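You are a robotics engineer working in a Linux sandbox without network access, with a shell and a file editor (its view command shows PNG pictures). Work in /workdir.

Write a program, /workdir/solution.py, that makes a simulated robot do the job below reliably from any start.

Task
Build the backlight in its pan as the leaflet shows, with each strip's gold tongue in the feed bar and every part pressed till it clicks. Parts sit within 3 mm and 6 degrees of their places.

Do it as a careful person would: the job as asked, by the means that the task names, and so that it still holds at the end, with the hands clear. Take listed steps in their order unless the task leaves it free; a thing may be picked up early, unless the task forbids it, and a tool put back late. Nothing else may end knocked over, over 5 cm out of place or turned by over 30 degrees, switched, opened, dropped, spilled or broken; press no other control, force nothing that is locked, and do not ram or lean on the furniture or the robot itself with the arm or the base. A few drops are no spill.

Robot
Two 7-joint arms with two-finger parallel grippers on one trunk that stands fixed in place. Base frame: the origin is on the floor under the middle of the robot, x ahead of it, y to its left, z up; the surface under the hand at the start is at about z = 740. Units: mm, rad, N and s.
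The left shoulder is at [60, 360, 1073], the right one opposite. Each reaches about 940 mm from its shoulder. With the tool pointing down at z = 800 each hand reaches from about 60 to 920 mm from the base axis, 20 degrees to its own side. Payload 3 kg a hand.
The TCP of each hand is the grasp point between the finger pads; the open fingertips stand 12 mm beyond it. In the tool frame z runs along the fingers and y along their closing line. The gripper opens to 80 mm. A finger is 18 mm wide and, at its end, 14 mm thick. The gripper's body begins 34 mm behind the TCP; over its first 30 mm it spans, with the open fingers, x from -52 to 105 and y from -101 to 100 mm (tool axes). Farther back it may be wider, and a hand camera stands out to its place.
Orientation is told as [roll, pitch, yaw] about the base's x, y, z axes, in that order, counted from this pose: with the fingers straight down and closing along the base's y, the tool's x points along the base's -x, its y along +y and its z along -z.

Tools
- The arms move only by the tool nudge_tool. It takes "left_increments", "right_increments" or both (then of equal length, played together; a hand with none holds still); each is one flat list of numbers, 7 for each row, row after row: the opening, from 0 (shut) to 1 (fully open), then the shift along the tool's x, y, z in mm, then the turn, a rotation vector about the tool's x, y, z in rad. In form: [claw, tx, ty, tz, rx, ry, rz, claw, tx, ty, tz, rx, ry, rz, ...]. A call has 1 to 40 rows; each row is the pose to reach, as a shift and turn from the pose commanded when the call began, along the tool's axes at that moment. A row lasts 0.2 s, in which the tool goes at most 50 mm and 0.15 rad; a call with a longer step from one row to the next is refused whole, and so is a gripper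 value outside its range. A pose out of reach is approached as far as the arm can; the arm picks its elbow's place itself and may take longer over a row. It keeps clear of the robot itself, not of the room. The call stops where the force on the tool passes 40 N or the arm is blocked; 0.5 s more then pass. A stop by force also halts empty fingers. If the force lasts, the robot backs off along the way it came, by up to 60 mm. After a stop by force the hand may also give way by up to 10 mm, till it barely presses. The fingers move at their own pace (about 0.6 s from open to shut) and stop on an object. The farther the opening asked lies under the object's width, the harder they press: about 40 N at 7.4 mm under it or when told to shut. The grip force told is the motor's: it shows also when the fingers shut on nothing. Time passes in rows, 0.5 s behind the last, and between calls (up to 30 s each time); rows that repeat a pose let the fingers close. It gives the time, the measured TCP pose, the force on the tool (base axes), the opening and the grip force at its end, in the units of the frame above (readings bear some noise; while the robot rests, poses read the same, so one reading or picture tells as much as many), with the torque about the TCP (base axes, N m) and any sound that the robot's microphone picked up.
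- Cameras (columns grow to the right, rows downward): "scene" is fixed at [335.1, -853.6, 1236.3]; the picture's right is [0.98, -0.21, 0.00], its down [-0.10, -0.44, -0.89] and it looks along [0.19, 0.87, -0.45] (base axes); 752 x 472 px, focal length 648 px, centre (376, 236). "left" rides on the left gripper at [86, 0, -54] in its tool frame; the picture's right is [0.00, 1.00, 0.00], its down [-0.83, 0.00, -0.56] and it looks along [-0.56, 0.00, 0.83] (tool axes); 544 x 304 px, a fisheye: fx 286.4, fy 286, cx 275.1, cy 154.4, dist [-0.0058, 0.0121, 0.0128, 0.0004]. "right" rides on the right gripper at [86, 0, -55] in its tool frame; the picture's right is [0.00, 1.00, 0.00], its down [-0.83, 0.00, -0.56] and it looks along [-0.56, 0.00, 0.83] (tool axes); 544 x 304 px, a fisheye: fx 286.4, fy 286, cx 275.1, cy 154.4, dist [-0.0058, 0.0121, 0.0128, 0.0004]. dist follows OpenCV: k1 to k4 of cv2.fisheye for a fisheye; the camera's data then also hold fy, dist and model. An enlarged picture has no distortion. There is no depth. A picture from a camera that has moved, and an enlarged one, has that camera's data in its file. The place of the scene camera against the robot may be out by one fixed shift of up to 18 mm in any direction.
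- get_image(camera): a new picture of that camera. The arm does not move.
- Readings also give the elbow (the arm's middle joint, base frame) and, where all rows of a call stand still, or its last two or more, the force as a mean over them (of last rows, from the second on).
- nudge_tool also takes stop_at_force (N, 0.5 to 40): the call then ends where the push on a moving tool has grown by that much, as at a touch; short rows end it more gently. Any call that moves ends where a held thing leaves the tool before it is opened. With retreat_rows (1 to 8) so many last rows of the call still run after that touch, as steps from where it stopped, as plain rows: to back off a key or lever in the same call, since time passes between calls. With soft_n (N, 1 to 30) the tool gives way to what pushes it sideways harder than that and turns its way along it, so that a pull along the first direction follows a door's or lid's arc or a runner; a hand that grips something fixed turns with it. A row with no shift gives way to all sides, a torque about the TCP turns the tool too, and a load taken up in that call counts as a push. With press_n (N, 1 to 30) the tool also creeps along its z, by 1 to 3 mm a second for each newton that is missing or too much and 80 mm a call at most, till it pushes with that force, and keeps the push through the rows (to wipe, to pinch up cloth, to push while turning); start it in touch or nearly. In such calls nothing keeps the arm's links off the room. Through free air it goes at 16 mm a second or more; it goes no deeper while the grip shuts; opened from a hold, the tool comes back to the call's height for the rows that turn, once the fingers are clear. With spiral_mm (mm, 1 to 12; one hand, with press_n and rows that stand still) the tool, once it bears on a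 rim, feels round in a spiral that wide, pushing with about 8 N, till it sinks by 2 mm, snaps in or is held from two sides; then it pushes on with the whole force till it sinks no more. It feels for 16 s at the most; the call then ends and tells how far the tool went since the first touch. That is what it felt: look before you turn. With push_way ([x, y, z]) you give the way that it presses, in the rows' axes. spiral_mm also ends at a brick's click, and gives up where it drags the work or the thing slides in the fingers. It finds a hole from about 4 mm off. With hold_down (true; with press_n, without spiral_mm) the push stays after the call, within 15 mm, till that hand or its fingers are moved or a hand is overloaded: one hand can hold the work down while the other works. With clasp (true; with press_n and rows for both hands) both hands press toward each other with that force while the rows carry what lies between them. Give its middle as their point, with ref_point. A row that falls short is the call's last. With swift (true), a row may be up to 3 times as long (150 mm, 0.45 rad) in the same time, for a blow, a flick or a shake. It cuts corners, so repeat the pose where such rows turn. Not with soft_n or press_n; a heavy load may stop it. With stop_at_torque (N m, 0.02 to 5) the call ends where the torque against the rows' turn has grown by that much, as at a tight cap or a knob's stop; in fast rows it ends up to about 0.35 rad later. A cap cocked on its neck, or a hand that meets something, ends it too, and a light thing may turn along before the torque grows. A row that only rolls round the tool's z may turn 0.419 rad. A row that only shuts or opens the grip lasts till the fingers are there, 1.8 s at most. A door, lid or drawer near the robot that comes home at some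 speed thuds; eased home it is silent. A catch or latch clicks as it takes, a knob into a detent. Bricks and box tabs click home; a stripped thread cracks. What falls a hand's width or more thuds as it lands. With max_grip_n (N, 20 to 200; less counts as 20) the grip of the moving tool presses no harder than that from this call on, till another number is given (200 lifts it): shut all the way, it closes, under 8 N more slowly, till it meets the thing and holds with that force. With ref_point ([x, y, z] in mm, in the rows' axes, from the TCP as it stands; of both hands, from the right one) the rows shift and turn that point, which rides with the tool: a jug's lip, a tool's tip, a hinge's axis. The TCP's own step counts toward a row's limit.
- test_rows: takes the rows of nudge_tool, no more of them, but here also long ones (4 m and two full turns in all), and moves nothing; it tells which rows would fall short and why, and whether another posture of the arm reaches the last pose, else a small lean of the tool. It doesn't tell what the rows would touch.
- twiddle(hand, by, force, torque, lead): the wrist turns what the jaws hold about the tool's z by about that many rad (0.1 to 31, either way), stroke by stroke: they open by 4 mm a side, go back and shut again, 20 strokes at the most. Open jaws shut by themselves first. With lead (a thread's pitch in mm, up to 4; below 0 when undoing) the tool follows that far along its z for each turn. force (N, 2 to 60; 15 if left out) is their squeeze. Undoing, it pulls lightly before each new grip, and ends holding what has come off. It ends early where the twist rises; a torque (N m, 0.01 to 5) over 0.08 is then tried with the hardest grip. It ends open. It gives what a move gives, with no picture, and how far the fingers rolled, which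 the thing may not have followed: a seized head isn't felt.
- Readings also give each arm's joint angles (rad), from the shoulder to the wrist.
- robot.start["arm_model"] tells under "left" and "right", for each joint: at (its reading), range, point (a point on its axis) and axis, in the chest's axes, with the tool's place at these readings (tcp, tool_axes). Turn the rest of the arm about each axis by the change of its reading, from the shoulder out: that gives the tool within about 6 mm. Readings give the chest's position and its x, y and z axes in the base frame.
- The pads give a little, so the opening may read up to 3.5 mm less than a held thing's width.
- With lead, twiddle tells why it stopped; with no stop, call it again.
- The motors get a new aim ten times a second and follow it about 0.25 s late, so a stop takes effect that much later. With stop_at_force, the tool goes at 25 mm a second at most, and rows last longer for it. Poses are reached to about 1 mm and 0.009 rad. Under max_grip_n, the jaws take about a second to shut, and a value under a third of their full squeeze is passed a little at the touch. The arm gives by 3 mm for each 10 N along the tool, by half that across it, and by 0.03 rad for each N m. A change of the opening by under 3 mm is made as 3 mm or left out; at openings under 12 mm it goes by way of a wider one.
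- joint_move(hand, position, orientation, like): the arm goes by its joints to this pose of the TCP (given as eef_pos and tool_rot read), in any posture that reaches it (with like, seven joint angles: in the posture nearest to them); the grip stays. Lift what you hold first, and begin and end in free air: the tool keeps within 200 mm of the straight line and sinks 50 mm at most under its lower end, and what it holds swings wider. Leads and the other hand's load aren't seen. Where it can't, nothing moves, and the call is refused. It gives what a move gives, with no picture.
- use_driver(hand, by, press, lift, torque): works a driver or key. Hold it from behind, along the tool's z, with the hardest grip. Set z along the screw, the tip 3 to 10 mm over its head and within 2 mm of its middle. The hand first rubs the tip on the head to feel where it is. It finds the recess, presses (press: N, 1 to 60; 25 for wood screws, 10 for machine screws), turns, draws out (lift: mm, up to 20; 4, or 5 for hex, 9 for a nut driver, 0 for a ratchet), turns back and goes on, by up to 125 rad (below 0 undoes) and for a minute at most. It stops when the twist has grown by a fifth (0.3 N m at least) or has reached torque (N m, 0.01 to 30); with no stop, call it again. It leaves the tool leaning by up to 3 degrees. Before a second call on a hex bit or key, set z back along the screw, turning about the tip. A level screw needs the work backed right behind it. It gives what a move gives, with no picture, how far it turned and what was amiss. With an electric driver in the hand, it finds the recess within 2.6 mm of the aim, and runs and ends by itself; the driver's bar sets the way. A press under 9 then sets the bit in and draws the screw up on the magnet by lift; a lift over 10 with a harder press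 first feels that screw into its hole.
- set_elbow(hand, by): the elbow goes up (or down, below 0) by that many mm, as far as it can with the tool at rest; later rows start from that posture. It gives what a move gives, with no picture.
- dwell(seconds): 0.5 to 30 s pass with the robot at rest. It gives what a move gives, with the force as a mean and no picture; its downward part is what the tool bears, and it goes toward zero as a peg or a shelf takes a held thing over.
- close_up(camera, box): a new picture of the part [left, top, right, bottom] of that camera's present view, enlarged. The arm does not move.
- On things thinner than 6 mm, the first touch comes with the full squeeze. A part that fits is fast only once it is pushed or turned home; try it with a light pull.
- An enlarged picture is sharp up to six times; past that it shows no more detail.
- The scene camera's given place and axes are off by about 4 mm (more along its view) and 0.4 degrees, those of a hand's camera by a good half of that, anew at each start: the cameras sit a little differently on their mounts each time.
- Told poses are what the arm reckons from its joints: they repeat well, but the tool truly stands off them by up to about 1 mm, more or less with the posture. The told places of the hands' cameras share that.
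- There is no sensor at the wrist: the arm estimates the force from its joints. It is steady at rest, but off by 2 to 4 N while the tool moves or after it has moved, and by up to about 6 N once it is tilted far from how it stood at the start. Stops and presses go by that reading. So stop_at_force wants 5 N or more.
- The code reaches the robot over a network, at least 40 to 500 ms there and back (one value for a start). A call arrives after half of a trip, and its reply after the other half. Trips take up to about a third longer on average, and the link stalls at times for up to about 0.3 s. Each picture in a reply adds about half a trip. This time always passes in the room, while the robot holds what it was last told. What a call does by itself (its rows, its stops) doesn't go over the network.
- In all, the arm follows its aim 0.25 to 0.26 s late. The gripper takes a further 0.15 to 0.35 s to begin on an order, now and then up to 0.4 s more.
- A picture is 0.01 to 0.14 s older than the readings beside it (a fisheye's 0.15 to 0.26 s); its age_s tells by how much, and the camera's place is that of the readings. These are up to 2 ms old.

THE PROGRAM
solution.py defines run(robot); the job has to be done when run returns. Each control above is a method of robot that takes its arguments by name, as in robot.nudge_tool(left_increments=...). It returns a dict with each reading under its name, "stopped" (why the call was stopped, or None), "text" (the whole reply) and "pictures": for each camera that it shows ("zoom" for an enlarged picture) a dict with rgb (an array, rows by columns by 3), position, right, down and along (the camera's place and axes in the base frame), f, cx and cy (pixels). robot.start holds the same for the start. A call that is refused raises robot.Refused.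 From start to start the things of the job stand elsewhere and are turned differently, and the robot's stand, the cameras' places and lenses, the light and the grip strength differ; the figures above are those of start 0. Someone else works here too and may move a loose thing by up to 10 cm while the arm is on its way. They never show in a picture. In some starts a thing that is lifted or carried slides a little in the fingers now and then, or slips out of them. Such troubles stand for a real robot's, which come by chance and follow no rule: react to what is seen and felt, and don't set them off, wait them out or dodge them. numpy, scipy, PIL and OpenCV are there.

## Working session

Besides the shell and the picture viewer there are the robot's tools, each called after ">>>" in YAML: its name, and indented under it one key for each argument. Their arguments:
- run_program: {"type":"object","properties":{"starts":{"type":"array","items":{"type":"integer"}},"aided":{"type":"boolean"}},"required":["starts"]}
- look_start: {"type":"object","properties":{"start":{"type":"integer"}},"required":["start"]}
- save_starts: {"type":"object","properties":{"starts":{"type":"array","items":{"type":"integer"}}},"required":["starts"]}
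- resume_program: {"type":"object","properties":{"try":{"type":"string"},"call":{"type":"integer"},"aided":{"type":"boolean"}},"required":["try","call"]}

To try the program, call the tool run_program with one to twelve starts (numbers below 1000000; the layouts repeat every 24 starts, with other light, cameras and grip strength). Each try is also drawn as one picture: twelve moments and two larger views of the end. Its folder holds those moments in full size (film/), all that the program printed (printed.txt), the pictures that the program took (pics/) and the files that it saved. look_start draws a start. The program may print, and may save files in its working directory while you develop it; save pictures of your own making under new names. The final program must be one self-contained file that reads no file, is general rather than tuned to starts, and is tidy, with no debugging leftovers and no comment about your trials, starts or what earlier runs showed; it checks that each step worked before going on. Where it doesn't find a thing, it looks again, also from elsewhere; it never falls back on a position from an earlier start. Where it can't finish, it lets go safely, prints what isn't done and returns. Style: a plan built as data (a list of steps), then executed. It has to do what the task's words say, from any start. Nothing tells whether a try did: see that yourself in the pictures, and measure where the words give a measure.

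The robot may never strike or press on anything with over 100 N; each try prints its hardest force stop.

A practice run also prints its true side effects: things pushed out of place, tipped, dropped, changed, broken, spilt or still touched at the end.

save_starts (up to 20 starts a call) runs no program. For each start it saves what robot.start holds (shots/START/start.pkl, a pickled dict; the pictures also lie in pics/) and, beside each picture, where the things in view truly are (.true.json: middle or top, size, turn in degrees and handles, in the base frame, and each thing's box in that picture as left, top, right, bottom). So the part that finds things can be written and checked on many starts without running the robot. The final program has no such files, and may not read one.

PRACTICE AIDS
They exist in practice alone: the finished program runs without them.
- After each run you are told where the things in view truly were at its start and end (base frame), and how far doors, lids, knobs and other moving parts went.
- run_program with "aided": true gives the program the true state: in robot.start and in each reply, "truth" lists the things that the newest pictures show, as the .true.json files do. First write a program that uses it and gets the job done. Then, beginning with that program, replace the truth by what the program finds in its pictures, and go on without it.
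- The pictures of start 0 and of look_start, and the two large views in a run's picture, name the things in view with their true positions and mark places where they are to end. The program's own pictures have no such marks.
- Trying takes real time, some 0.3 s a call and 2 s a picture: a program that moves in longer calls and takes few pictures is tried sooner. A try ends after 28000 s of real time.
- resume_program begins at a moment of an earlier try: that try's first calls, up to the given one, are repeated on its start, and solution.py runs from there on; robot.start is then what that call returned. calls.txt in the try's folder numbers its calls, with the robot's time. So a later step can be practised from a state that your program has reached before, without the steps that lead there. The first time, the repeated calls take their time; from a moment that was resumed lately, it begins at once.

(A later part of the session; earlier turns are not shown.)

```bash
cd /workdir && cat src/c_view.py src/d_find.py
```

```text
# ---------------------------------------------------------------- pictures and outline fitting

class View:
    """An enlarged picture of a hand's camera, with the hand's pose at the time."""

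    def __init__(self, picture, hand_pose, mount, opening, gain):
        self.rgb = picture["rgb"].astype(np.float32) * np.float32(gain)
        self.f = picture["f"]
        self.centre = np.array([picture["cx"], picture["cy"]]) - 0.5
        self.hand_pose, self.opening = hand_pose, opening
        self.camera = hand_pose @ mount
        self.clear = np.zeros(self.rgb.shape[:2], np.uint8)
        self.clear[3:-3, 3:-3] = 1
        self.hide(hand_pose, [box(*b) for b in gripper_boxes(opening)[:6]])

    def pixels(self, local):
        """Pixels of points given in the camera's frame."""
        return self.centre + self.f * local[..., :2] / np.maximum(local[..., 2:], 1.0)

    def project(self, points):
        return self.pixels(apply(inv(self.camera), points))

    def hide(self, pose, solids):
        """Marks what these convex solids cover as not to be seen."""
        for solid in solids:
            grown = solid + np.sign(solid - solid.mean(0))
            hull = cv2.convexHull(np.clip(self.project(apply(pose, grown)), -3e4, 3e4).astype(np.int32))
            cv2.fillConvexPoly(self.clear, hull, 0)

    def shows(self, pixels):
        column = np.clip(np.rint(pixels[..., 0]), 0, self.clear.shape[1] - 1).astype(int)
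        row = np.clip(np.rint(pixels[..., 1]), 0, self.clear.shape[0] - 1).astype(int)
        return self.clear[row, column] > 0

    def colours(self, pixels):
        return cv2.remap(self.rgb, pixels.astype(np.float32), None, cv2.INTER_LINEAR,
                         borderMode=cv2.BORDER_REPLICATE)

    def chart(self, grid):
        """The colours at a grid of points, and which of the points are in sight."""
        pixels = self.project(grid)
        return self.colours(pixels), self.shows(pixels)


def outline(view, to_camera, patch):
    """Points on the visible outline of a patch, with their outward normals in the picture."""
    hulls = []
    for solid in patch.solids:
        local = apply(to_camera, solid)
        if local[:, 2].min() < 2:
            continue
        pixels = view.pixels(local)
        order = cv2.convexHull(pixels.astype(np.float32), returnPoints=False)[:, 0]
        order = np.r_[order, order[0]]
        sides = np.diff(pixels[order], axis=0)
        normals = sides[:, ::-1] * (1, -1) / (norm(sides, axis=1, keepdims=True) + 1e-9)
        hulls.append((solid[order], normals, (normals * pixels[order[:-1]]).sum(1)))
    points, outward = [np.zeros((0, 3))], [np.zeros((0, 2))]
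    for corners, normals, _ in hulls:
        way = np.r_[0, np.cumsum(norm(np.diff(corners, axis=0), axis=1))]
        at = np.arange(patch.spacing / 2, way[-1], patch.spacing)
        points.append(np.column_stack([np.interp(at, way, c) for c in corners.T]))
        outward.append(normals[np.searchsorted(way, at) - 1])
    points, outward = np.vstack(points), np.vstack(outward)
    pixels = view.pixels(apply(to_camera, points))
    keep = (view.shows(pixels) | patch.on_hand) & (patch.only(points) if patch.only else True)
    for _, normals, offsets in hulls:
        keep &= ((pixels + 0.3 * outward) @ normals.T - offsets).max(1) > 0
    return points[keep], outward[keep]


class Edges:
    """The edges that a picture has within `reach` mm of the outline of a shape."""

    def __init__(self, view, to_camera, shape, reach):
        lines = [outline(view, to_camera, patch) for patch in shape]
        self.view, self.cuts = view, np.cumsum([len(points) for points, _ in lines])[:-1]
        self.points, self.normals = (np.vstack(column) for column in zip(*lines))
        local = apply(to_camera, self.points)
        scale = view.f / local[:, 2]
        self.noise = np.hypot(0.3, 0.08 * scale)
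        self.found, self.weight = view.pixels(local), np.zeros(len(local))
        if not len(local):
            return
        ticks = np.arange(-24, 25)
        step = np.maximum(reach * scale / 20, 0.4)
        colours = view.colours(self.found[:, None] + (step[:, None] * ticks)[..., None] * self.normals[:, None])
        fall = -ndimage.gaussian_filter1d(colours, 1.5, axis=1, order=1)
        contrast = np.vstack([patch.cue(part) for patch, part in zip(shape, np.split(fall, self.cuts))])
        span = np.maximum(reach * scale, 1.6) / step
        inner = contrast[:, 1:-1]
        peaks = (inner >= contrast[:, :-2]) & (inner > contrast[:, 2:]) & (abs(ticks[1:-1]) <= span[:, None])
        merit = np.where(peaks, inner * (1 - 0.5 * (ticks[1:-1] / span[:, None]) ** 2), 0)
        rows, best = np.arange(len(local)), merit.argmax(1) + 1
        before, peak, after = (contrast[rows, best + k] for k in (-1, 0, 1))
        between = np.clip(0.5 * (after - before) / np.maximum(2 * peak - before - after, 1e-6), -0.5, 0.5)
        self.found = self.found + (step * (ticks[best] + between))[:, None] * self.normals
        strength = peak / (colours[rows, best].mean(1) + 25)
        self.weight = np.clip(strength / 0.012 - 0.5, 0, 1) * (merit.max(1) > 0)

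    def misses(self, to_camera):
        """How far the outline lies from the edges, in units of their noise."""
        return ((self.view.pixels(apply(to_camera, self.points)) - self.found) * self.normals).sum(1) / self.noise

    def hits(self, to_camera):
        """For each patch, which points of its outline have an edge on them."""
        return np.split((self.weight > 0.3) & (abs(self.misses(to_camera)) < 3), self.cuts)


SWELL = 0.5  # pixels by which blur and glare make a patch look larger or smaller


def adjust(sightings, spread, reaches):
    """Finds the small parameters that lay outlines on edges.

    `sightings(x)` lists (view, pose in the camera's frame, shape); `spread` is how large each
    parameter is expected to be. Gives the parameters and the share of the outlines that lies on edges.
    """
    spread = np.array(spread, float)
    x = np.zeros(len(spread))
    for reach in reaches:
        edges = [Edges(*sighting, reach) for sighting in sightings(x * spread)]
        weight = np.hstack([e.weight for e in edges])

        def misses(at):
            return np.hstack([e.misses(s[1]) for e, s in zip(edges, sightings(at * spread))])

        miss = misses(x)
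        slope = np.column_stack([(misses(x + 1e-3 * unit) - miss) / 1e-3 for unit in np.eye(len(x))])
        swell = block_diag(*(part[:, None] for e in edges for part in np.split(SWELL / e.noise, e.cuts)))
        slope, start = np.hstack([slope, swell]), np.r_[x, np.zeros(swell.shape[1])]
        change = np.zeros(len(start))
        for tolerance in np.geomspace(max(6 * reach, 2), max(reach, 1.5), 8):
            trust = 0.1 * weight / (1 + ((miss + slope @ change) / tolerance) ** 2) ** 2
            weighted = slope.T * trust
            change = -np.linalg.solve(weighted @ slope + np.eye(len(start)), weighted @ miss + start)
        x = x + change[:len(x)]
    tally = {}
    for edge, (_, pose, shape) in zip(edges, sightings(x * spread)):
        for patch, hits in zip(shape, edge.hits(pose)):
            tally.setdefault(patch, []).extend(hits)
    return x * spread, np.mean([np.mean(hits) for hits in tally.values() if len(hits) >= 10] or [0])


def fit(shape, pose, views, spread, reaches=(3, 2, 1, 0.6), about=None):
    """Refines the pose of a shape; gives it with the share of its outline that lies on edges.

    `spread` holds the expected shifts and turns, in the frame `about` or else in the shape's own.
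    """
    about = pose if about is None else about
    starts, rest = [inv(view.camera) @ about for view in views], inv(about) @ pose
    x, share = adjust(lambda x: [(v, s @ twist(x) @ rest, shape) for v, s in zip(views, starts)], spread, reaches)
    return about @ twist(x) @ rest, share


# ---------------------------------------------------------------- finding things

def level(pose, xs, ys, z, step):
    """A grid of points at one height of a frame."""
    x, y = np.meshgrid(np.arange(*xs, step), np.arange(*ys, step), indexing="ij")
    return apply(pose, np.dstack([x, y, np.full(x.shape, z)]))


def chart(views, grid, feature):
    """A feature of colour over a grid; near and steep views count most."""
    total, weights = 0, 0
    for view in views:
        colours, seen = view.chart(grid)
        rays = view.camera[:3, 3] - grid
        weight = seen * (100 * rays[..., 2] / (rays ** 2).sum(-1)) ** 2 * rays[..., 2] ** 4 / (rays ** 2).sum(-1) ** 2
        total, weights = total + weight * feature(colours), weights + weight
    values = total / np.maximum(weights, 1e-12)
    return np.where(weights > 0, values, np.median(values[weights > 0]) if weights.any() else 0).astype(np.float32)


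@functools.cache
def kernel(pattern, turn, step):
    half = int(230 / step)
    x, y = np.mgrid[-half:half + 1, -half:half + 1] * step
    marks = pattern(x * np.cos(turn) + y * np.sin(turn), y * np.cos(turn) - x * np.sin(turn))
    spare = half - abs(np.argwhere(marks) - half).max(0)
    marks = marks[spare[0]:len(marks) - spare[0], spare[1]:len(marks) - spare[1]]
    return np.float32((marks > 0) / (marks > 0).sum() - (marks < 0) / (marks < 0).sum())


def spot(view, grid, feature, pattern, turns, least, count=1):
    """Poses on a grid at which a pattern, positive inside and negative round about, best matches a view."""
    values = chart([view], grid, feature)
    along = grid[1, 0] - grid[0, 0]
    scores = np.array([cv2.filter2D(values, -1, kernel(pattern, turn, round(norm(along), 2)),
                                    borderType=cv2.BORDER_REPLICATE) for turn in turns])
    poses = []
    while len(poses) < count and scores.max() > least:
        turn, *cell = np.unravel_index(scores.argmax(), scores.shape)
        poses.append(frame(grid[tuple(cell)], np.arctan2(along[1], along[0]) + turns[turn]))
        in_line = (abs(apply(inv(poses[-1]), grid)) < (150, 14, 1)).all(-1)
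        scores[(abs(np.sin(turns - turns[turn])) < 0.25)[:, None, None] & in_line] = least
    return poses


def best_views(views, points, count=2):
    """The views that show most of the points, from near and from above."""
    def merit(view):
        ray = view.camera[:3, 3] - points.mean(0)
        return view.shows(view.project(points)).mean() ** 3 * ray[2] ** 2 / norm(ray) ** 3

    ranked = sorted(views, key=merit, reverse=True)
    return [view for view in ranked[:count] if merit(view) >= 0.4 * merit(ranked[0])]


def find_pan(view):
    """The rough pose of the pan: a grey oblong with green mat all round it."""
    def pattern(u, v):
        return 1 * within(u, v, (-98, 98), (-153, 153)) + within(u, v, (-110, 110), (-165, 165)) \
            - within(u, v, (-135, 135), (-183, 183))

    grid = level(np.eye(4), (250, 950), (-500, 500), MAT_HEIGHT + 13, 4)
    poses = spot(view, grid, greyness, pattern, np.linspace(-0.5, 0.5, 21), 0.45)
    return next((raised(pose, -13) for pose in poses), None)


def find_sockets(view, pan):
    """The pose of the pan from its five sockets, near a rough pose."""
    def pattern(u, v):
        radius = np.min([np.hypot(u - x, v - y) for x, y, _ in SOCKETS], 0)
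        return 1 * ((radius > 4) & (radius < 7)) - (radius < 2.8)

    grid = level(pan, (-100, 100), (-130, 130), 12, 0.7)
    poses = spot(view, grid, paleness, pattern, np.linspace(-0.12, 0.12, 21), 0.25)
    return next((raised(pose, -12) for pose in poses), None)


def calibration(views, mount, pan):
    """The camera's pose on the hand and the pan's pose that agree with the pads and sockets as seen."""
    fingers = copy.copy(views[0])
    fingers.rgb = np.max([view.rgb for view in views], 0)
    pads, sockets = pad_shape(fingers.opening), socket_shape(SOCKETS)
    x, _ = adjust(lambda x: [(fingers, inv(mount @ frame(x)), pads)], (3, 3, 3), (6, 4, 2, 1))
    mount = mount @ frame(x)
    views[1].camera = views[1].hand_pose @ mount
    pan = find_sockets(views[1], pan)
    if pan is None:
        return None

    def sightings(x):
        to_camera = inv(mount @ twist(x[:6]))
        return [(view, to_camera @ inv(view.hand_pose) @ pan @ twist(x[6:]), sockets) for view in views] \
            + [(fingers, to_camera, pads)]

    x, share = adjust(sightings, (2, 2, 2, 0.002, 0.002, 0.002, 3, 3, 3, 0, 0, 0.02), (2.5, 2, 1, 0.6, 0.6))
    LOG("calibrated", x, share, (pan @ twist(x[6:]))[:3, 3])
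    return (mount @ twist(x[:6]), pan @ twist(x[6:])) if share > 0.5 else None


def best_first(results):
    return sorted(results, key=lambda result: -result[1])


def best_fit(fits, enough=0.8):
    """The first of the fits that is good enough, or else the best."""
    tried = []
    for pose, share in fits:
        if share > enough:
            return pose, share
        tried.append((pose, share))
    return best_first(tried)[0]


def apart(parts, taken):
    """Those of the parts, taken in turn, that are not just further sightings of another."""
    kept = []
    for part in parts:
        gaps = [cKDTree(other.bulk[:, :2]).query(part.bulk[:, :2])[0] for other in taken + kept
                if part.kind in (other.kind, PIN)]
        if all(np.median(gap) > 5 for gap in gaps):
            kept.append(part)
    return kept


def sight_long_parts(kind, pan, views, known):
    """Yields poses of bars, strips or rails with their shares, first near the known poses and then anywhere."""
    def in_one_view(view, guess):
        sight = facing(guess[:3, 3], view.camera[:3, 3])
        pose, _ = fit(kind.shape, guess, [view], (5, 5, 12, 0.015, 0.015, 0.015), (10, 7, 5, 3), sight)
        return fit(kind.shape, pose, [view], (3, 3, 4, 0.03, 0.08, 0.02), (4, 2.5, 1))

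    def in_all_views(pose):
        chosen = best_views(views, apply(pose, kind.bulk), 3)
        pose, share = fit(kind.shape, pose, chosen, (2, 2, 3, 0.05, 0.03, 0.01), (3, 2, 1.5, 0.8))
        if pose[2, 3] > pan[2, 3] + 2.5:
            return pose, share
        return fit(kind.shape, frame((*pose[:2, 3], pan[2, 3]), angles(pose)[0]), chosen, (2, 2, 0, 0, 0, 0.01))

    for pose, share in map(in_all_views, known):
        yield pose, share + 0.08
    top, middle = kind.shape[0].solids[0][:, 2].max(), kind.solids[0][:, 0].mean()
    starts = [frame((middle + x, 0, -top), yaw) @ frame((-middle, 0, 0))
              for x in (0, 15, -15) for yaw in ((0,) if PI in kind.turns else (0, PI))]
    guesses = [(rank, view, guess) for view in views for rank, guess in enumerate(
        spot(view, mat_level(pan, 16, 2), kind.feature, kind.pattern, np.arange(60) * PI / 60, 0.2, 5))]
    for _, view, guess in sorted(guesses, key=lambda entry: entry[0]):
        place = apply(inv(pan), guess[:3, 3])
        if place[0] > MAT_X[0] and view.shows(view.project(apply(guess, kind.bulk))).mean() > 0.5:
            pose, share = best_fit(in_one_view(view, guess @ start) for start in starts)
            if share > 0.45:
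                pose, share = in_all_views(pose)
                yield pose, share - 0.15 * (kind is RAIL and in_pan(place))  # shadows in the pan look like rails


def find_long_parts(kind, count, pan, views, known, taken):
    """Up to `count` parts of a kind, the best match first; clear ones are masked out of the views."""
    found = []
    for pose, share in sight_long_parts(kind, pan, views, known) if count else ():
        found.append((pose, share))
        if share > 0.82:
            for view in views:
                view.hide(pose, kind.solids)
            if sum(share > 0.82 for _, share in found) == count:
                break
    DEBUG(kind.name, pan, found)
    return apart([Part(kind, pose) for pose, share in best_first(found) if share > 0.55], taken)[:count]


def mat_level(pan, height, step):
    return level(pan, (TABLE_EDGE - 20, MAT_X[1] + 90), (MAT_Y[0] - 30, MAT_Y[1] + 30), height, step)


def blobs(views, grid, feature, least, count):
    """Places of a 1.5 mm grid where a spot of a pin's size stands out, with how much it does."""
    values = chart(views, grid, feature)
    smooth = ndimage.gaussian_filter(values, 1)
    around = [ndimage.shift(smooth, (9.5 * np.cos(a), 9.5 * np.sin(a)), order=0, mode="nearest") for a in ROUND[::2]]
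    scores = ndimage.gaussian_filter(values, 2.2) - np.sort(around, 0)[-2]
    summits = (scores == ndimage.maximum_filter(scores, 11)) & (scores > least)
    return best_first(zip(grid[summits], scores[summits]))[:count]


def find_pins(pan, views):
    """Likely places of pins, the likeliest first; each is taken to stand until it is seen from near."""
    found = [blob for height in (12, 5, 6 - MAT_THICKNESS)
             for blob in blobs(views, mat_level(pan, height, 1.5)[:-60], paleness, 0.1, 25)]
    DEBUG("pin", pan, [(frame(p), s) for p, s in found])
    return [Part(PIN, frame(place) @ inv(PIN_MIDDLE)) for place, _ in best_first(found)]


def is_upright(pose):
    return pose[2, 2] > 0.95


def read_pin(pan, place, views):
    """How a pin stands or lies, from near views of which the first looks straight down on it."""
    def trial(middle, tilt, spread):
        guess = middle @ frame(pitch=tilt) @ inv(PIN_MIDDLE)
        pose, _ = fit(PIN.shape, guess, views, spread, (5, 4, 3, 2, 1), middle)
        return pose, np.mean([fit(PIN.shape, pose, [view], (1, 1, 1, 0, 0, 0), (1, 0.6))[1] for view in views])

    near = blobs(views[:1], level(frame(place), (-24, 24), (-24, 24), 0, 1.5), paleness, 0.05, 3)
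    if not near:
        return None
    place = apply(inv(pan), min(near, key=lambda blob: norm(blob[0] - place) - 30 * blob[1])[0])
    floor = pan @ frame((*place[:2], ground(place)))
    fits = [trial(raised(floor, height) @ PIN_MIDDLE, 0, (3, 3, 0, 0, 0, 0)) for height in (0, HOLDER_TOP - STEM)]
    if best_first(fits)[0][1] < 0.85:
        fits += [trial(floor @ frame((0, 0, height), yaw), tilt, (3, 3, 0, 0, 0, 0.3))
                 for tilt, height in PIN_RESTS for yaw in ROUND[::2]]
    if best_first(fits)[0][1] < 0.75:
        fits += [trial(floor @ frame((0, 0, height), yaw), tilt, (3, 3, 4, 0, 0.2, 0.3))
                 for tilt in (1.2, 2) for height in (9, 16) for yaw in ROUND[::3]]
    DEBUG("read_pin", pan, fits)
    pose, share = best_first(fits)[0]
    x, y, z = pose[:3, 2]
    LOG("  pin", apply(inv(pan), (pose @ PIN_MIDDLE)[:3, 3]), pose[:3, 2], share)
    if share < 0.6:
        return None
    return frame(pose[:3, 3]) if is_upright(pose) else frame(pose[:3, 3], np.arctan2(y, x), np.arccos(z))


def find_holders(pan, views):
    """The poses, in the pan's frame, of the black cups that hold a pin upright."""
    guesses = [frame(place - (0, 0, 6)) for place, _ in blobs(views, mat_level(pan, 6, 1.5)[:90], blackness, 0.3, 8)]
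    fits = [fit(HOLDER_SHAPE, guess, best_views(views, apply(guess, HOLDER_BODY)), (3, 3, 0.3, 0, 0, 0))
            for guess in guesses]
    DEBUG("holder", pan, fits)
    return [inv(pan) @ pose for pose, share in fits if share > 0.5]


def find_clutter(pan, views):
    """Points that fill the coloured things beside the mat: slim ones count as tall, wide ones as low."""
    grid = level(pan, (TABLE_EDGE, 200), (-440, 440), 5 - MAT_THICKNESS, 6)
    beside = abs(apply(inv(pan), grid)[..., 1]) > MAT_Y[1] + 6
    charts = [view.chart(grid) for view in views]
    coloured = np.all([(saturation(colours) > 0.2) | ~seen for colours, seen in charts], 0)
    labels, count = ndimage.label(coloured & beside & np.any([seen for _, seen in charts], 0))
    feet = [grid[labels == label] for label in range(1, count + 1)]
    return np.vstack([np.zeros((0, 3))] + [foot + (0, 0, z) for foot in feet if len(foot) > 2
                                           for z in (np.arange(15, 110, 15) if len(foot) < 90 else (35,))])


def finger_gain(view):
    """The colour balance that makes the white fingers and black pads of the open hand grey."""
    colours, _ = view.chart(apply(view.hand_pose, np.stack(
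        [block((-9, -9), sorted((s * 42, s * 52)), (-8, 4), 1) for s in (1, -1)])))
    return colours.mean() / colours.mean((0, 1))
```

```bash
cd /workdir && cat src/e_arm.py src/f_bench.py
```

```text
# ---------------------------------------------------------------- one arm

class Trouble(Exception):
    """Something went wrong that another attempt may mend."""


class Arm:
    """Moves one hand and takes its pictures. `pose` is where it is, `aim` where it is told to be."""

    def __init__(self, robot, side):
        self.robot, self.side, self.sign = robot, side, 1 if side == "left" else -1
        self.shoulder = np.add(robot.start["chest position"], robot.start["arm_model"][side]["point"][0])
        self.parking, self.parked_joints = frame((340, 480 * self.sign, 1050)), None
        self.clicks = 0
        self.read(robot.start)
        self.aim, self.opening = self.pose, 80
        self.lens = robot.start["pictures"][side]
        camera = np.eye(4)
        camera[:3] = np.column_stack([self.lens[key] for key in ("right", "down", "along", "position")])
        self.mount, self.gain = inv(self.pose) @ camera, np.ones(3)

    def read(self, reply):
        self.pose = frame(reply[self.side + "_eef_pos"], *reply[self.side + "_tool_rot"][::-1])
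        self.width = reply[self.side + "_gripper_width"]
        self.touches = bool(reply.get("stopped"))
        self.joints = np.array(reply[self.side + "_joint angles"])
        self.clicks += any(sound in str(reply.get("heard")) for sound in ("snap", "click"))

    def easy_yaw(self, pose):
        """The yaw that has the wrist in the middle of its range."""
        x, y, _ = pose[:3, 3] - self.shoulder
        return np.arctan2(y, x) - self.sign * PI / 4

    def strain(self, pose):
        """A cost that grows as the arm nears full stretch, full fold, the other arm or the end of its wrist's range."""
        wrist = apply(pose, (0, 0, 200))
        stretch, across = (norm((wrist - self.shoulder * (1, side, 1))[:2]) for side in (1, -1))
        roll = abs(wrap(angles(pose)[0] - self.easy_yaw(pose)))
        excess = [(stretch - 700) / 45, (290 - min(stretch, across)) / 45, (-self.sign * wrist[1] - 50) / 130,
                  (roll - 2.2) / 0.25]
        return (np.maximum(excess, 0) ** 2).sum()

    def way(self, goals, stride=45, turn=0.13, start=None):
        """Poses along straight lines through the goals; the wrist turns within its range."""
        def coordinates(pose):
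            yaw, pitch, roll = angles(pose)
            return np.r_[pose[:3, 3], self.easy_yaw(pose) + wrap(yaw - self.easy_yaw(pose)), pitch, roll]

        poses = []
        ends = [coordinates(pose) for pose in (self.aim if start is None else start, *goals)]
        for a, b in zip(ends, ends[1:]):
            count = int(max(norm((b - a)[:3]) / stride, norm((b - a)[3:]) / turn)) + 1
            poses += [frame(c[:3], *c[3:]) for c in np.linspace(a, b, count + 1)[1:]]
        return poses

    def rows(self, poses):
        numbers = []
        for pose in poses:
            change = inv(self.aim) @ pose
            numbers += [self.opening / 80, *(change[:3, 3] * (-1, 1, -1)), *(turn_of(change) * (-1, 1, -1))]
        return {self.side + "_increments": [float(number) for number in numbers]}

    def reaches(self, goals):
        return "every row is in reach" in self.robot.test_rows(**self.rows(self.way(goals, 400, 1.0)))["text"]

    def move(self, *goals, stride=45, rest=0, opening=None, **guard):
        self.opening = self.opening if opening is None else opening
        poses, detours = self.way(goals, stride) + [goals[-1]] * rest, 0
        while poses:
            call, poses = poses[:22], poses[22:]
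            reply = self.robot.nudge_tool(**self.rows(call), **guard)
            self.read(reply)
            off = inv(call[-1]) @ self.pose
            astray = reply["stopped"] or norm(off[:3, 3]) > 6 or norm(turn_of(off)) > 0.05
            self.aim = self.pose if astray else call[-1]
            if reply["stopped"]:
                raise Trouble(f"the {self.side} arm was {reply['stopped']}")
            if astray and poses:
                detours += 1
                if detours > 2:
                    raise Trouble(f"the {self.side} arm does not get to its goal")
                poses = self.way(poses, stride)

    def untangle(self):
        """Gives the parked arm the posture that it had when it was first parked."""
        LOG("  parked", self.side, self.joints)
        if self.parked_joints is None:
            self.parked_joints = self.joints
        elif abs(self.joints - self.parked_joints).max() > 0.7:
            self.read(self.robot.joint_move(hand=self.side, position=self.parking[:3, 3].tolist(),
                                            orientation=[0.0, 0.0, 0.0], like=self.parked_joints.tolist()))
            self.aim = self.parking
            LOG("  untangled", self.joints, six(inv(self.parking) @ self.pose))

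    def set_fingers(self, opening):
        self.move(self.aim, rest=3, opening=opening)

    def settle(self, goal, tolerance=0.35):
        """Corrects the aim till the hand really stands at the goal."""
        for _ in range(4):
            error = inv(self.pose) @ goal
            if norm(error[:3, 3] * (1, 1, 0.5)) < tolerance and norm(turn_of(error) * (0.3, 0.5, 1)) < tolerance / 70:
                return
            self.move(self.aim @ error, stride=5, rest=2, stop_at_force=12)
        if norm((self.pose - goal)[:3, 3]) > 2.5:
            raise Trouble(f"the {self.side} arm does not get to its goal")

    def feel_down(self, depth, force, stride=2.0):
        """Goes down by `depth`, or till the push has grown by `force`."""
        reply = self.robot.nudge_tool(**self.rows(self.way([raised(self.aim, -depth)], stride)), stop_at_force=force)
        self.read(reply)
        self.aim = raised(self.aim, self.pose[2, 3] - self.aim[2, 3] if self.touches else -depth)

    def lower(self, goal, least=0.0, force=7):
        """Lines up over a goal and feels down till `least` above it; gives the height at which the hand stops."""
        for stop in (12, least) if (self.pose - goal)[2, 3] > 19 else (least,):
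            height = (self.pose - goal)[2, 3]
            self.settle(raised(goal, height))
            self.feel_down(height - stop, force)
            if self.touches:
                break
        return (self.pose - goal)[2, 3]

    def look(self, at=None, radius=25):
        """A wide view, or one of what lies within `radius` of a point."""
        height, width = self.lens["rgb"].shape[:2]
        centre, half = np.array([self.lens["cx"], height / 2]), 185
        if at is not None:
            ray = apply(inv(self.pose @ self.mount), at)
            bearing = ray[:2] / norm(ray[:2]) * np.arctan2(norm(ray[:2]), ray[2])
            centre = np.clip((self.lens["cx"], self.lens["cy"]) + self.lens["f"] * bearing, 0, (width, height))
            half = self.lens["f"] * np.arctan(radius / norm(ray))
        frame_box = np.clip([centre - half, centre + half], 0, (width, height)).round().astype(int).ravel().tolist()
        picture = self.robot.close_up(camera=self.side, box=frame_box)["pictures"]["zoom"]
        return View(picture, self.pose, self.mount, self.width, self.gain)


# ---------------------------------------------------------------- the workbench

# Places in the pan's frame and leans from which each camera looks its half of the mat over.
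LOOKOUTS = ((-185, 220, 200, 0.3), (-185, 50, 200, 0.3), (-170, 140, 290, 0.3),
            (-80, 80, 300, 0.2), (-80, 240, 300, 0.2))
TOUCH = 30  # the cost of a pose in which the hand would touch something
PLAY = 6.5  # how much wider than a part the fingers are opened to take it
ATTEMPTS = 6


def eye(camera_place, yaw=0.0, lean=0.0):
    """The pose of a hand whose camera is at the given place."""
    return frame(camera_place, yaw, lean) @ frame(-CAMERA_AT)


def clearance(pose, boxes, points, scale=1):
    """By how much boxes in a hand's frame could grow before they hold one of the points; negative if they do."""
    local = apply(inv(pose), points).T.copy()
    return min((np.maximum(sides[:, :1] - local, local - sides[:, 1:]) * scale).max(0).min(initial=99)
               for sides in np.array(boxes))


class Bench:
    """What is known of the things on the bench, and how the arms get about among them."""

    def __init__(self, robot, plan):
        self.arms = [Arm(robot, "right"), Arm(robot, "left")]
        self.mishaps = (Trouble, robot.Refused)
        self.plan, self.done, self.uncalibrated = plan, [], list(self.arms)
        self.active = self.pan = None
        self.loose, self.holders, self.maybe_pins, self.clutter = [], [], [], np.zeros((0, 3))

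    @property
    def seated(self):
        return [Part(step.kind, self.pan @ step.seat) for step in self.done]

    def missing(self, kind):
        return sum(step.kind is kind and step not in self.done for step in self.plan)

    def parts(self, kind):
        return [part for part in self.loose if part.kind is kind]

    def over_pan(self, part):
        return in_pan(apply(inv(self.pan), part.bulk)).any()

    def obstacles(self, but=None):
        return np.vstack([apply(self.pan, FIXTURE_TOPS), self.clutter,
                          *(apply(self.pan @ pose, HOLDER_BODY[-24::2]) for pose in self.holders),
                          *(part.bulk for part in self.loose + self.seated if part is not but)])

    def crowding(self, pose, opening, obstacles):
        """A cost that grows as the fingers or the body of a hand come near to anything, and leaps at a touch."""
        boxes = gripper_boxes(opening)
        distances = norm(obstacles - pose[:3, 3], axis=1)
        corners = apply(inv(self.pan) @ pose, np.vstack([box(*sides) for sides in boxes]))
        heights = corners[:, 2] - ground(corners)
        fingers = clearance(pose, boxes[:4], obstacles[distances < 70], np.array([[1], [1], [5]]))
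        body = min(clearance(pose, boxes[4:], obstacles[distances < 220]), heights[32:].min())
        return ((max(5 - fingers, 0) / 2) ** 2 + (max(16 - body, 0) / 5) ** 2 + max(-heights[:32].min(), 0)
                + TOUCH * (fingers < 0 or body < 5))

    def travel(self, arm, goal, opening=None, load=(), stride=45):
        """Goes up, across and down, as low as is safe for the hand and for the boxes of its load."""
        obstacles = self.obstacles()
        obstacles = obstacles[obstacles[:, 2] > self.pan[2, 3] + 20]
        boxes = [*gripper_boxes(80), *load]
        for height in self.pan[2, 3] + np.arange(55, 220, 8):
            up, over = (raised(pose, max(height - pose[2, 3], 0)) for pose in (arm.aim, goal))
            if all(clearance(pose, boxes, obstacles) > 14 for pose in arm.way([over], 25, 0.15, up)):
                break
        if (opening or 0) > arm.opening and up[2, 3] > arm.aim[2, 3] + 10:
            arm.move(up)
        arm.move(up, over, over, goal, stride=stride, rest=2, opening=opening)

    def hover(self, arm, goal, least, opening=None, load=(), stride=45):
        """Goes over a goal, at least `least` above it and so that the fingers and their load are in free air."""
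        obstacles = self.obstacles()
        boxes, scale = [*gripper_boxes(opening or arm.width)[:4], *load], np.array([[0.6], [0.6], [1]])
        height = next((h for h in range(least, 50, 2) if clearance(raised(goal, h), boxes, obstacles, scale) > 5), 50)
        self.travel(arm, raised(goal, height), opening, load, stride)

    def handiest(self, pose):
        """Takes the arm for which a pose is easiest into use."""
        self.use(min(self.arms, key=lambda arm: arm.strain(pose) + 0.7 * (arm is not self.active)))
        return self.active

    def use(self, arm):
        """Parks the arm that worked last, unless it is this one."""
        if self.active not in (None, arm):
            self.travel(self.active, self.active.parking)
            self.active.untangle()
        self.active = arm

    def near_view(self, arm, pose, place):
        """A view of a place from a pose of the hand, or from as far above it as the things round about demand."""
        obstacles = self.obstacles()
        while clearance(pose, gripper_boxes(60), obstacles) < 12:
            pose = raised(pose, 6)
        self.travel(arm, pose, opening=60)
        view = arm.look(place, 35)
        for part in self.seated:
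            view.hide(part.pose, part.kind.solids)
        return view

    def view_from(self, arm, place, yaw=0.0, lean=0.0):
        self.use(arm)
        self.travel(arm, self.pan @ eye(place, yaw, lean), opening=80)
        return arm.look()

    def locate_pan(self):
        for arm in self.arms:
            arm.move(shifted(arm.aim, (min(400 - arm.aim[0, 3], 0), 0, 20)), arm.parking)
            arm.untangle()
        for arm, y in itertools.product(self.arms, (-40, 150, -200)):
            arm.move(frame((470, y, 1070), pitch=0.1), rest=2)
            view = arm.look()
            view.rgb *= finger_gain(view)
            self.pan = find_pan(view)
            if self.pan is not None:
                self.active = arm
                return
            arm.move(arm.parking)
        raise Trouble("the pan is not to be seen")

    def calibrate(self, arm):
        """Finds how the camera sits on the hand, its colour balance, and the pan's exact pose."""
        side = arm.sign
        views = [self.view_from(arm, *where) for where in (
            ((0, 130 * side, 170), -side * PI / 2), ((-60, 0, 210), 0, 0.3),
            ((-70, -110 * side, 170), side), ((-120, 0, 170),))]
        found = calibration(views, arm.mount, self.pan)
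        if found is None:
            raise Trouble("the pan's sockets are not to be seen")
        arm.mount, self.pan = found
        colours, seen = views[1].chart(level(self.pan, (-90, 90), (-145, 145), 5, 4))
        arm.gain = arm.gain * 160 / np.median(colours[seen], 0)

    def get_bearings(self):
        if self.pan is None:
            self.locate_pan()
        while self.uncalibrated:
            self.calibrate(self.uncalibrated[0])
            self.uncalibrated.pop(0)

    def refit_pan(self, views, spread, reaches, about=None):
        """The pan's pose as the views show it by its rim and the marks of its seats; keeps track of its place."""
        shape = RIM_SHAPE + [patch for step in self.plan for patch in (step.filled if step in self.done else step.empty)]
        pan, share = fit(shape, self.pan, views, spread, reaches, about)
        LOG("  pan", six(inv(self.pan if about is None else about) @ pan @ inv(self.pan) @ (self.pan if about is None else about)), share)
        if share < 0.3:
            return self.pan
        self.pan = raised(pan, (self.pan - pan)[2, 3])
        return pan

    def survey(self, offset=0):
        """Looks the whole mat over, from lookouts shifted by `offset`, and lists what is loose on it."""
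        views = []
        for arm in sorted(self.arms, key=lambda arm: arm is not self.active):
            views += [self.view_from(arm, (x + offset, y * arm.sign + offset, z), 0, lean) for x, y, z, lean in LOOKOUTS]
        self.refit_pan(views, (4, 4, 0, 0, 0, 0.02), (8, 5, 3, 2, 1))
        self.holders = max(self.holders, find_holders(self.pan, views), key=len)
        self.clutter = find_clutter(self.pan, views)
        for view, part in itertools.product(views, self.seated):
            view.hide(part.pose, part.kind.solids)
        found = []
        for kind in (STRIP, BAR, RAIL):
            known = [part.pose for part in self.parts(kind)]
            found += find_long_parts(kind, self.missing(kind), self.pan, views, known, self.seated)
        left_in_pan = [Part(PIN, pin.pose) for pin in self.parts(PIN) if pin.inspected and self.over_pan(pin)]
        pins, count = apart(left_in_pan + find_pins(self.pan, views), found + self.seated), self.missing(PIN)
        self.loose, self.maybe_pins = found + pins[:count], pins[count:count + 8]
        LOG("survey", *[p.kind.name[-4:] + "(%.0f,%.0f,%.0f)" % tuple(apply(inv(self.pan), p.pose[:3, 3])) for p in self.loose], len(self.holders))
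```

```bash
cd /workdir && cat src/g_job.py src/h_run.py src/z_dev.py; cat build.sh ed.py
```

```text
# ---------------------------------------------------------------- the steps

@dataclass(eq=False)
class Step:
    """One part and its seat in the pan's frame, with the marks that the seat shows when empty and when filled."""
    kind: Kind
    seat: np.ndarray
    empty: list = ()
    filled: list = ()

    def __str__(self):
        return f"{self.kind.name} at ({self.seat[0, 3]:.0f}, {self.seat[1, 3]:.0f}) of the pan"


def strip_step(x):
    seat = frame((x, -2, 11.5), PI / 2)
    return Step(STRIP, seat, rib_shape(x), [replace(LED_DISCS, solids=[apply(seat, disc) for disc in LED_DISCS.solids])])


PLAN = [Step(BAR, frame((0, 126, 7.9))),
        *(strip_step(x) for x in RIBS),
        *(Step(PIN, frame(socket - (0, 0, 7.2)), socket_shape([socket])) for socket in SOCKETS),
        *(Step(RAIL, frame((0, y, 18))) for y in (151.5, -151.5))]


@dataclass(eq=False)
class Carry:
    """A part on its way: the hand's pose in the part's frame, and the pose that the part is to get."""
    arm: Arm
    part: Part
    grip: np.ndarray
    goal: np.ndarray

    @property
    def pick(self):
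        return self.part.pose @ self.grip

    @property
    def put(self):
        return self.goal @ self.grip

    @property
    def load(self):
        """The box round the part in the hand's frame."""
        bulk = apply(inv(self.grip), self.part.kind.bulk)
        return np.c_[bulk.min(0), bulk.max(0)]


def span(kind, grip):
    """How wide a part is between the fingers."""
    return np.ptp(apply(inv(grip), kind.bulk)[:, 1])


def grips_of(part):
    """The poses, in the part's frame, in which a hand can take it, with a cost for the less firm ones."""
    if part.kind is not PIN or is_upright(part.pose):
        pad = frame((0, 0, -8))
        return [(raised(grip @ pad @ frame(pitch=lean) @ inv(pad), 4 * abs(lean)),
                 norm(grip[:2, 3]) / 20 + (grip - part.kind.grips[0])[2, 3] / 1.5)
                for grip in part.kind.grips for lean in (0, -0.3)]
    middle = part.pose @ PIN_MIDDLE
    heading = np.arctan2(middle[1, 2], middle[0, 2])
    room = middle[2, 3] - part.bulk[:, 2].min() - 1
    ways = [(yaw, lean, 4.5 * np.sin(2 * lean)) for yaw in (0, PI) for lean in (-0.4, -0.25, 0.4, 0.75, 0.85)]
    found = []
    for yaw, lean, x in ways + list(itertools.product(ROUND, [0], (0, 4.5, -4.5))):
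        z = (room - (9 - abs(x)) * abs(np.sin(lean))) / np.cos(lean) - FINGERTIP
        found.append((inv(part.pose) @ frame(middle[:3, 3], heading + yaw, lean) @ frame((-x, 0, -z)),
                      4 * abs(np.sin(yaw)) + 4 * abs(np.sin(2 * yaw)) + abs(x) / 10))
    return found


def seats_for(kind, seat, grip):
    """The poses in which a part fits a seat."""
    if kind is PIN:
        return [seat @ frame(yaw=-angles(grip)[0])]
    return [seat @ frame(yaw=turn) for turn in kind.turns]


def holder_seats(holders, grip):
    """Poses of a pin with its stem in a holder; the tilted ones spare the hand some lean and right themselves."""
    yaw, lean, roll = angles(grip)
    tilts = [tilt for tilt in (0.1, 0.25, 0.4) if -0.7 < lean - np.sign(lean) * tilt < 0.8 and abs(roll) < 0.05]
    return [holder @ frame((0, 0, HOLDER_TOP - STEM + 2.2 + 5.4 * tilt), turn, -np.sign(lean) * tilt)
            @ frame((0, 0, -2.2), -yaw) for holder in holders for turn in ROUND[::2] for tilt in tilts]


def lying_poses(spots, grip):
    """Poses of a pin laid on spots with the hand square to them, since the fingers square the pin up."""
    rests = [frame((0, 0, height), pitch=tilt) @ inv(PIN_MIDDLE) for tilt, height in PIN_RESTS]
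    skews = [wrap(4 * angles(rest @ grip)[0]) / 4 for rest in rests]
    return [spot @ frame(yaw=-skew) @ rest for spot in spots for rest, skew in zip(rests, skews)]


class Job(Bench):
    def __init__(self, robot, plan):
        super().__init__(robot, plan)
        self.carry = None
        self.tried = []

    def choose(self, parts, goals_for, limit=np.inf):
        """The easiest way to take one of the parts and bring it to one of the poses `goals_for(grip)`."""
        def effort(pose):
            return abs(angles(pose)) @ (0.2, 3, 8) + np.array([arm.strain(pose) for arm in self.arms])

        options = []
        for part in parts:
            obstacles = self.obstacles(but=part)
            for grip, cost in grips_of(part):
                pick, width = part.pose @ grip, span(part.kind, grip)
                cost += 8 * sum(norm((pick - other)[:3, 3]) < 10 and norm(turn_of(inv(pick) @ other)) < 0.2
                                for other in self.tried)
                cost += effort(pick) + self.crowding(pick, width + PLAY, obstacles)
                for goal in goals_for(grip) if min(cost) < limit else ():
                    put = raised(goal @ grip, max(part.kind.let_go_between[0], 1.5))
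                    costs = cost + effort(put) + self.crowding(put, width, obstacles)
                    costs += 12 * np.arccos(min(goal[2, 2], 1)) + norm((pick - put)[:3, 3]) / 500
                    options += [(total + 0.3 * (arm is not self.active), Carry(arm, part, grip, goal))
                                for total, arm in zip(costs, self.arms) if total < limit]
        options.sort(key=lambda option: option[0])
        for _ in range(30):
            if not options:
                break
            cost, carry = options.pop(0)
            self.use(carry.arm)
            LOG("  option", cost, carry.arm.side, carry.grip[[0, 2], 3], *[np.r_[(inv(self.pan) @ p)[:3, 3], angles(p)[:2]] for p in (carry.pick, carry.put)])
            there = [raised(carry.pick, 50), carry.pick]
            if carry.arm.reaches(there + [raised(carry.put, 50), carry.put]):
                return carry
            if not carry.arm.reaches(there):
                options = [(c, other) for c, other in options if other.arm is not carry.arm or other.grip is not carry.grip]
        return None

    def inspect_pin(self, pin):
        """Looks at a pin from near and strikes it off if there is none; after the last, less likely places follow."""
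        place = (pin.pose @ PIN_MIDDLE)[:3, 3]
        poses = [eye(place + (-12, 0, 135), lean=0.3), eye(place + (-105, 0, 115))]
        arm = self.handiest(poses[0])
        pin.pose, pin.inspected = read_pin(self.pan, place, [self.near_view(arm, pose, place) for pose in poses]), True
        others = [part for part in self.parts(PIN) if part.inspected and part is not pin]
        if pin.pose is None or not apart([pin], others + [part for part in self.seated if part.kind is PIN]):
            self.loose.remove(pin)
            if self.maybe_pins and not self.parts(PIN):
                self.loose.append(self.maybe_pins.pop(0))

    def check_place(self, carry):
        """Sees from just above whether a part is still there and where exactly, unless something hides it."""
        part, kind = carry.part, carry.part.kind
        middle = (part.pose @ PIN_MIDDLE)[:3, 3] if kind is PIN else None
        if kind is PIN:
            sight = facing(middle, apply(carry.arm.pose, CAMERA_AT))
            if clearance(sight, [((-15, 4), (-5, 5), (10, 100))], self.obstacles(but=part)) < 0:
                return
        spread = (2, 2, 0, 0, 0, 0) if kind is PIN else (3, 3, 1, 0.003, 0.005, 0.015)
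        pose, share = fit(kind.shape, part.pose, [carry.arm.look(middle)], spread, (5, 3, 2, 1, 0.6),
                          frame(part.pose[:3, 3]))
        LOG("  pre", six(inv(part.pose) @ pose), share)
        if share < 0.5:
            raise Trouble(f"the {kind.name} is no longer where it was seen")
        part.pose = pose

    def pick_up(self, carry):
        """Feels down round a part with the fingers a little wider than it, grips it and lifts it."""
        arm, part, kind = carry.arm, carry.part, carry.part.kind
        self.hover(arm, carry.pick, 28, opening=span(kind, carry.grip) + PLAY)
        self.check_place(carry)
        self.maybe_pins = []
        self.tried.append(carry.pick)
        height = arm.lower(carry.pick)
        LOG("  at", six(inv(carry.pick) @ arm.pose))
        if height > 2.5:
            raise Trouble(f"the fingers met something on their way down to the {kind.name}")
        if arm.touches:
            arm.move(raised(arm.aim, 0.7))
        carry.grip = inv(part.pose) @ arm.pose
        carry.grip = carry.grip @ frame((0, carry.load[1].mean(), 0))
        self.carry = carry
        arm.set_fingers(0)
        LOG("  gripped", arm.width, six(inv(carry.pick) @ arm.pose))
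        self.check_hold()
        arm.move(raised(arm.aim, 25), stride=5, stop_at_force=15)

    def check_hold(self):
        carry = self.carry
        if not carry.part.kind.width - 4 < carry.arm.width < span(carry.part.kind, carry.grip) + 2:
            raise Trouble(f"the {carry.part.kind.name} is not rightly in the fingers")

    def measure_hold(self):
        """Sees how the part sits in the fingers, slid or not; gives the view with the part masked out."""
        self.check_hold()
        carry, arm, kind = self.carry, self.carry.arm, self.carry.part.kind
        pads, pose = arm.pose @ frame((0, 0, -8)), arm.pose @ inv(carry.grip)
        view = arm.look(pose[:3, 3] if kind is PIN else None, 28)
        if kind is PIN:
            shape = [replace(patch, cue=unlike) for patch in kind.shape]
            fits = (fit(shape, pose @ frame((0, 0, z)), [view], (0, 0, 1.5, 0, 0, 0), (3, 2, 1)) for z in (0, -3, -6))
        else:
            slides = [frame((x, 0, z), pitch=pitch) for x in (0, 5, -5) for pitch in (0, 0.08, -0.08, 0.2, -0.2)
                      for z in (0, -3, -6)]
            fits = (fit(kind.shape, pads @ slide @ inv(pads) @ pose, [view], (2, 0.3, 2, 0.005, 0.04, 0.015),
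                        about=pads) for slide in slides)
        found, share = best_fit(fits, 0.8 if kind is STRIP else 0.65)
        LOG("  hold", six(inv(arm.pose) @ found @ carry.grip), share)
        if share < 0.35:
            raise Trouble(f"the {kind.name} is not rightly in the fingers")
        carry.grip = inv(found) @ arm.pose
        view.hide(found, kind.solids)
        return view

    def bring(self):
        self.hover(self.carry.arm, self.carry.put, 15, load=[self.carry.load], stride=35)

    def set_down(self, measure_seat):
        """Brings the part over its seat, lines it up by sight and lowers it till it is in."""
        carry, arm = self.carry, self.carry.arm
        lowest, highest = carry.part.kind.let_go_between
        self.bring()
        over = arm.aim
        for miss in ((0, 0), (0.8, 0), (-0.8, 0), (1.8, 0), (-1.8, 0), (0, 1.2), (0, -1.2)):
            seat = measure_seat(self.measure_hold())
            height = arm.lower(seat @ carry.grip @ frame((*miss, 0)), lowest, force=10)
            LOG("  down", height, six(inv(seat @ carry.grip) @ arm.pose), self.clicks())
            if height < highest:
                carry.goal = seat
                return
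            arm.move(raised(arm.aim, (over - arm.aim)[2, 3]), stride=8, rest=2)
        raise Trouble(f"the {carry.part.kind.name} does not go into its seat")

    def lay_down(self):
        """Brings the part to its goal, lowers it till it bears, and lets go."""
        self.bring()
        self.carry.arm.lower(self.carry.put, -0.5)
        self.let_go()

    def let_go(self):
        arm, part = self.carry.arm, self.carry.part
        part.pose, self.carry = self.carry.goal, None
        arm.set_fingers(max(part.kind.width, arm.width + 1) + 3)
        arm.move(raised(arm.aim, 24), stride=8)

    def put_back(self):
        """Returns what a hand still holds to where it came from."""
        carry = self.carry
        if carry is not None and carry.arm.width > 1:
            carry.goal = carry.part.pose
            if norm((carry.arm.pose - carry.pick)[:3, 3]) < 5:
                self.let_go()
            else:
                self.lay_down()
        self.carry = None

    def clicks(self):
        return sum(arm.clicks for arm in self.arms)

    def press_home(self, part, yaw, clicks):
        """Presses on a part with the shut fingertips, harder each time, till more than `clicks` have been heard."""
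        over = frame(apply(part.pose, part.kind.press_at) + (0, 0, 8 + FINGERTIP), yaw)
        arm = self.handiest(over)
        self.travel(arm, raised(over, 12), opening=0)
        for force in (24, 30, 35):
            arm.settle(over, 0.7)
            start = arm.aim
            arm.feel_down(22, force, 0.8)
            height = arm.pose[2, 3] - over[2, 3] + 8
            LOG("  press", force, height, six(inv(over) @ arm.pose)[:2], self.clicks() - clicks, _last[0][arm.side + '_ft_force'])
            arm.move(start, stride=10)
            if self.clicks() > clicks and abs(height) < 3.5:
                return
        raise Trouble(f"the {part.kind.name} did not click home")

    def open_spots(self, near):
        """Poses on the mat in which a lying pin can be taken by a leaning hand."""
        def awkwardness(spot):
            pick = spot @ frame((2, 0, 16), pitch=0.8)
            return (self.crowding(pick, 40, obstacles) + min(arm.strain(pick) for arm in self.arms)
                    + max(30 - norm(obstacles - spot[:3, 3], axis=1).min(), 0) / 3 + norm((spot - near)[:3, 3]) / 300)

        obstacles = self.obstacles()
        return sorted((self.pan @ frame((x, y, 0), heading) for x in range(-175, -120, 15) for y in range(-280, 281, 15)
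                       for heading in (0, PI / 2, -PI / 2)), key=awkwardness)[:4]

    def stand_up(self, pins):
        """Brings one of the fallen pins upright into a holder or, where no hand can, lays it out in the open."""
        def seat_seen(view):
            holder = min(empty, key=lambda pose: norm((pose - carry.goal)[:3, 3]))
            seen, share = fit(HOLDER_SHAPE, holder, [view], (1, 1.5, 1, 0, 0, 0))
            LOG("  holder", six(inv(holder) @ seen)[:3], share, np.arccos(carry.goal[2, 2]))
            return seen @ inv(holder) @ carry.goal if share > 0.4 else carry.goal

        empty = [pose for pose in (self.pan @ holder for holder in self.holders)
                 if all(norm((part.bulk - pose[:3, 3])[:, :2], axis=1).min() > 12 for part in self.loose)]
        carry = self.choose(pins, functools.partial(holder_seats, empty), TOUCH)
        if carry is not None:
            self.pick_up(carry)
            self.set_down(seat_seen)
            self.let_go()
        else:
            carry = self.choose(pins, functools.partial(lying_poses, self.open_spots(pins[0].pose)))
            if carry is None:
                raise Trouble("no hand gets at the fallen pin")
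            self.pick_up(carry)
            self.lay_down()
        carry.part.inspected = False

    def standing_pins(self):
        """The pins that stand, each seen from near. A fallen one is stood up if it lies in the pan or is the last."""
        for _ in range(4):
            while unseen := [pin for pin in self.parts(PIN) if not pin.inspected]:
                self.inspect_pin(min(unseen, key=lambda pin: norm((pin.pose - self.active.pose)[:3, 3])))
            due = list(filter(self.over_pan, self.parts(PIN))) or self.parts(PIN)
            standing = [pin for pin in due if is_upright(pin.pose)]
            if standing or not due:
                return standing
            self.stand_up(due)
        raise Trouble("the fallen pin does not stay upright")

    def next_parts(self, kind):
        """The parts to choose from: what lies in the pan or on top of others has to go first."""
        if kind is PIN:
            return self.standing_pins()
        ranks = {part: part.bulk[:, 2].mean() + 12 * self.over_pan(part) for part in self.parts(kind)}
        return [part for part, rank in ranks.items() if rank > max(ranks.values()) - 4]

    def install(self, step):
        parts = self.next_parts(step.kind)
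        if not parts:
            raise Trouble(f"no {step.kind.name} is to be seen")
        carry = self.choose(parts, functools.partial(seats_for, step.kind, self.pan @ step.seat))
        if carry is None:
            raise Trouble(f"no hand gets the {step.kind.name} to its seat")
        self.pick_up(carry)
        clicks, seat = self.clicks(), inv(self.pan) @ carry.goal
        self.set_down(lambda view: self.refit_pan([view], (1.5, 1.5, 0.4, 0, 0, 0.004), (2.5, 1.5, 1, 0.6),
                                                  frame(view.hand_pose[:3, 3])) @ seat)
        self.let_go()
        self.press_home(carry.part, angles(carry.put)[0], clicks)
        self.loose.remove(carry.part)
        self.done.append(step)
        self.tried = []

    def achieve(self, step):
        """Tries a step till it is done; after a mishap the hand is emptied and the bench looked over anew."""
        for attempt in range(ATTEMPTS):
            try:
                self.put_back()
                self.get_bearings()
                if attempt or not self.loose:
                    self.survey(offset=(0, 0, 20, -20)[attempt % 4])
                self.install(step)
                return True
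            except self.mishaps as mishap:
                print(f"{step}: {mishap}")
        return False

    def retire(self):
        """Lets go and takes the hands clear."""
        for action in (self.put_back, self.put_back, *[functools.partial(self.use, None)] * 2):
            try:
                action()
            except self.mishaps as mishap:
                print(mishap)


def run(robot):
    job = Job(robot, PLAN)
    undone = list(itertools.dropwhile(job.achieve, PLAN))
    job.retire()
    print("Not done: " + "; ".join(map(str, undone)) if undone else "Every part has clicked home.")

# ---- development only
import pickle, time
np.set_printoptions(precision=2, suppress=True, linewidth=200)
_log = open('log.txt', 'w')
def LOG(*a): _print(f'[v{_n[0]} c{_c[0]}]', *[np.round(x, 2) if isinstance(x, (float, np.floating, np.ndarray, list)) else x for x in a], file=_log, flush=True)
def DEBUG(*a): pass
def six(E): return np.r_[E[:3, 3], turn_of(E) * 1e3]
_look = Arm.look; _n = [0]
def look(self, *a, **k):
    v = _look(self, *a, **k); _n[0] += 1
    pickle.dump(dict(png=cv2.imencode('.png', np.rint(v.rgb / self.gain).astype(np.uint8))[1], f=v.f, cx=v.centre[0] + .5, cy=v.centre[1] + .5, hand=v.hand_pose, mount=self.mount, opening=v.opening, gain=self.gain, side=self.side, pan=B[0].pan), open(f'v{_n[0]:03d}.pkl', 'wb'))
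    return v
Arm.look = look
B = []
_init = Bench.__init__
def init(self, *a): _init(self, *a); B.append(self)
Bench.__init__ = init
_print = print
def print(*a): _print(*a); LOG('PRINT', *a)
_c = [0]; _last = [None]
class Counting:
    def __init__(s, r): s._r = r; s.start = r.start; s.Refused = r.Refused
    def __getattr__(s, k):
        def call(**kw):
            _c[0] += 1
            r = getattr(s._r, k)(**kw)
            _last[0] = r
            if r.get('heard') and k != 'nudge_tool': LOG('HEARD in', k, r['heard'])
            if r.get('heard') and r['heard'] != 'snap' or r.get('stopped') and 'stop_at_force' not in kw: LOG('EVENT', k, r.get('heard'), r.get('stopped'))
            if k == 'test_rows' and 'every row' not in r['text']: LOG('   ', r['text'][:200])
            return r
        return call
_run = run
def run(robot):
    t = time.time(); _run(Counting(robot)); _print('seated', len(B[0].seated), 'real', round(time.time() - t), 'cpu', round(time.process_time()))
_install = Job.install
def install(self, step): LOG(str(step)); _install(self, step)
Job.install = install
#!/bin/bash
# ./build.sh [extra.py]  -> development build
cd /workdir; cat src/[a-y]_*.py src/z_dev.py $1 > solution.py; python3 -m py_compile solution.py
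def sub(f,a,b,n=1):
    s=open(f).read(); assert s.count(a)>=1,(f,a); open(f,'w').write(s.replace(a,b) if n==0 else s.replace(a,b,n))
def between(f,a,b,new):
    s=open(f).read(); i=s.index(a); j=s.index(b,i) if b else len(s); open(f,'w').write(s[:i]+new+s[j:])
G,M,V,D,A,B,J,Z=('src/'+n+'.py' for n in 'a_geom b_models c_view d_find e_arm f_bench g_job z_dev'.split())
```

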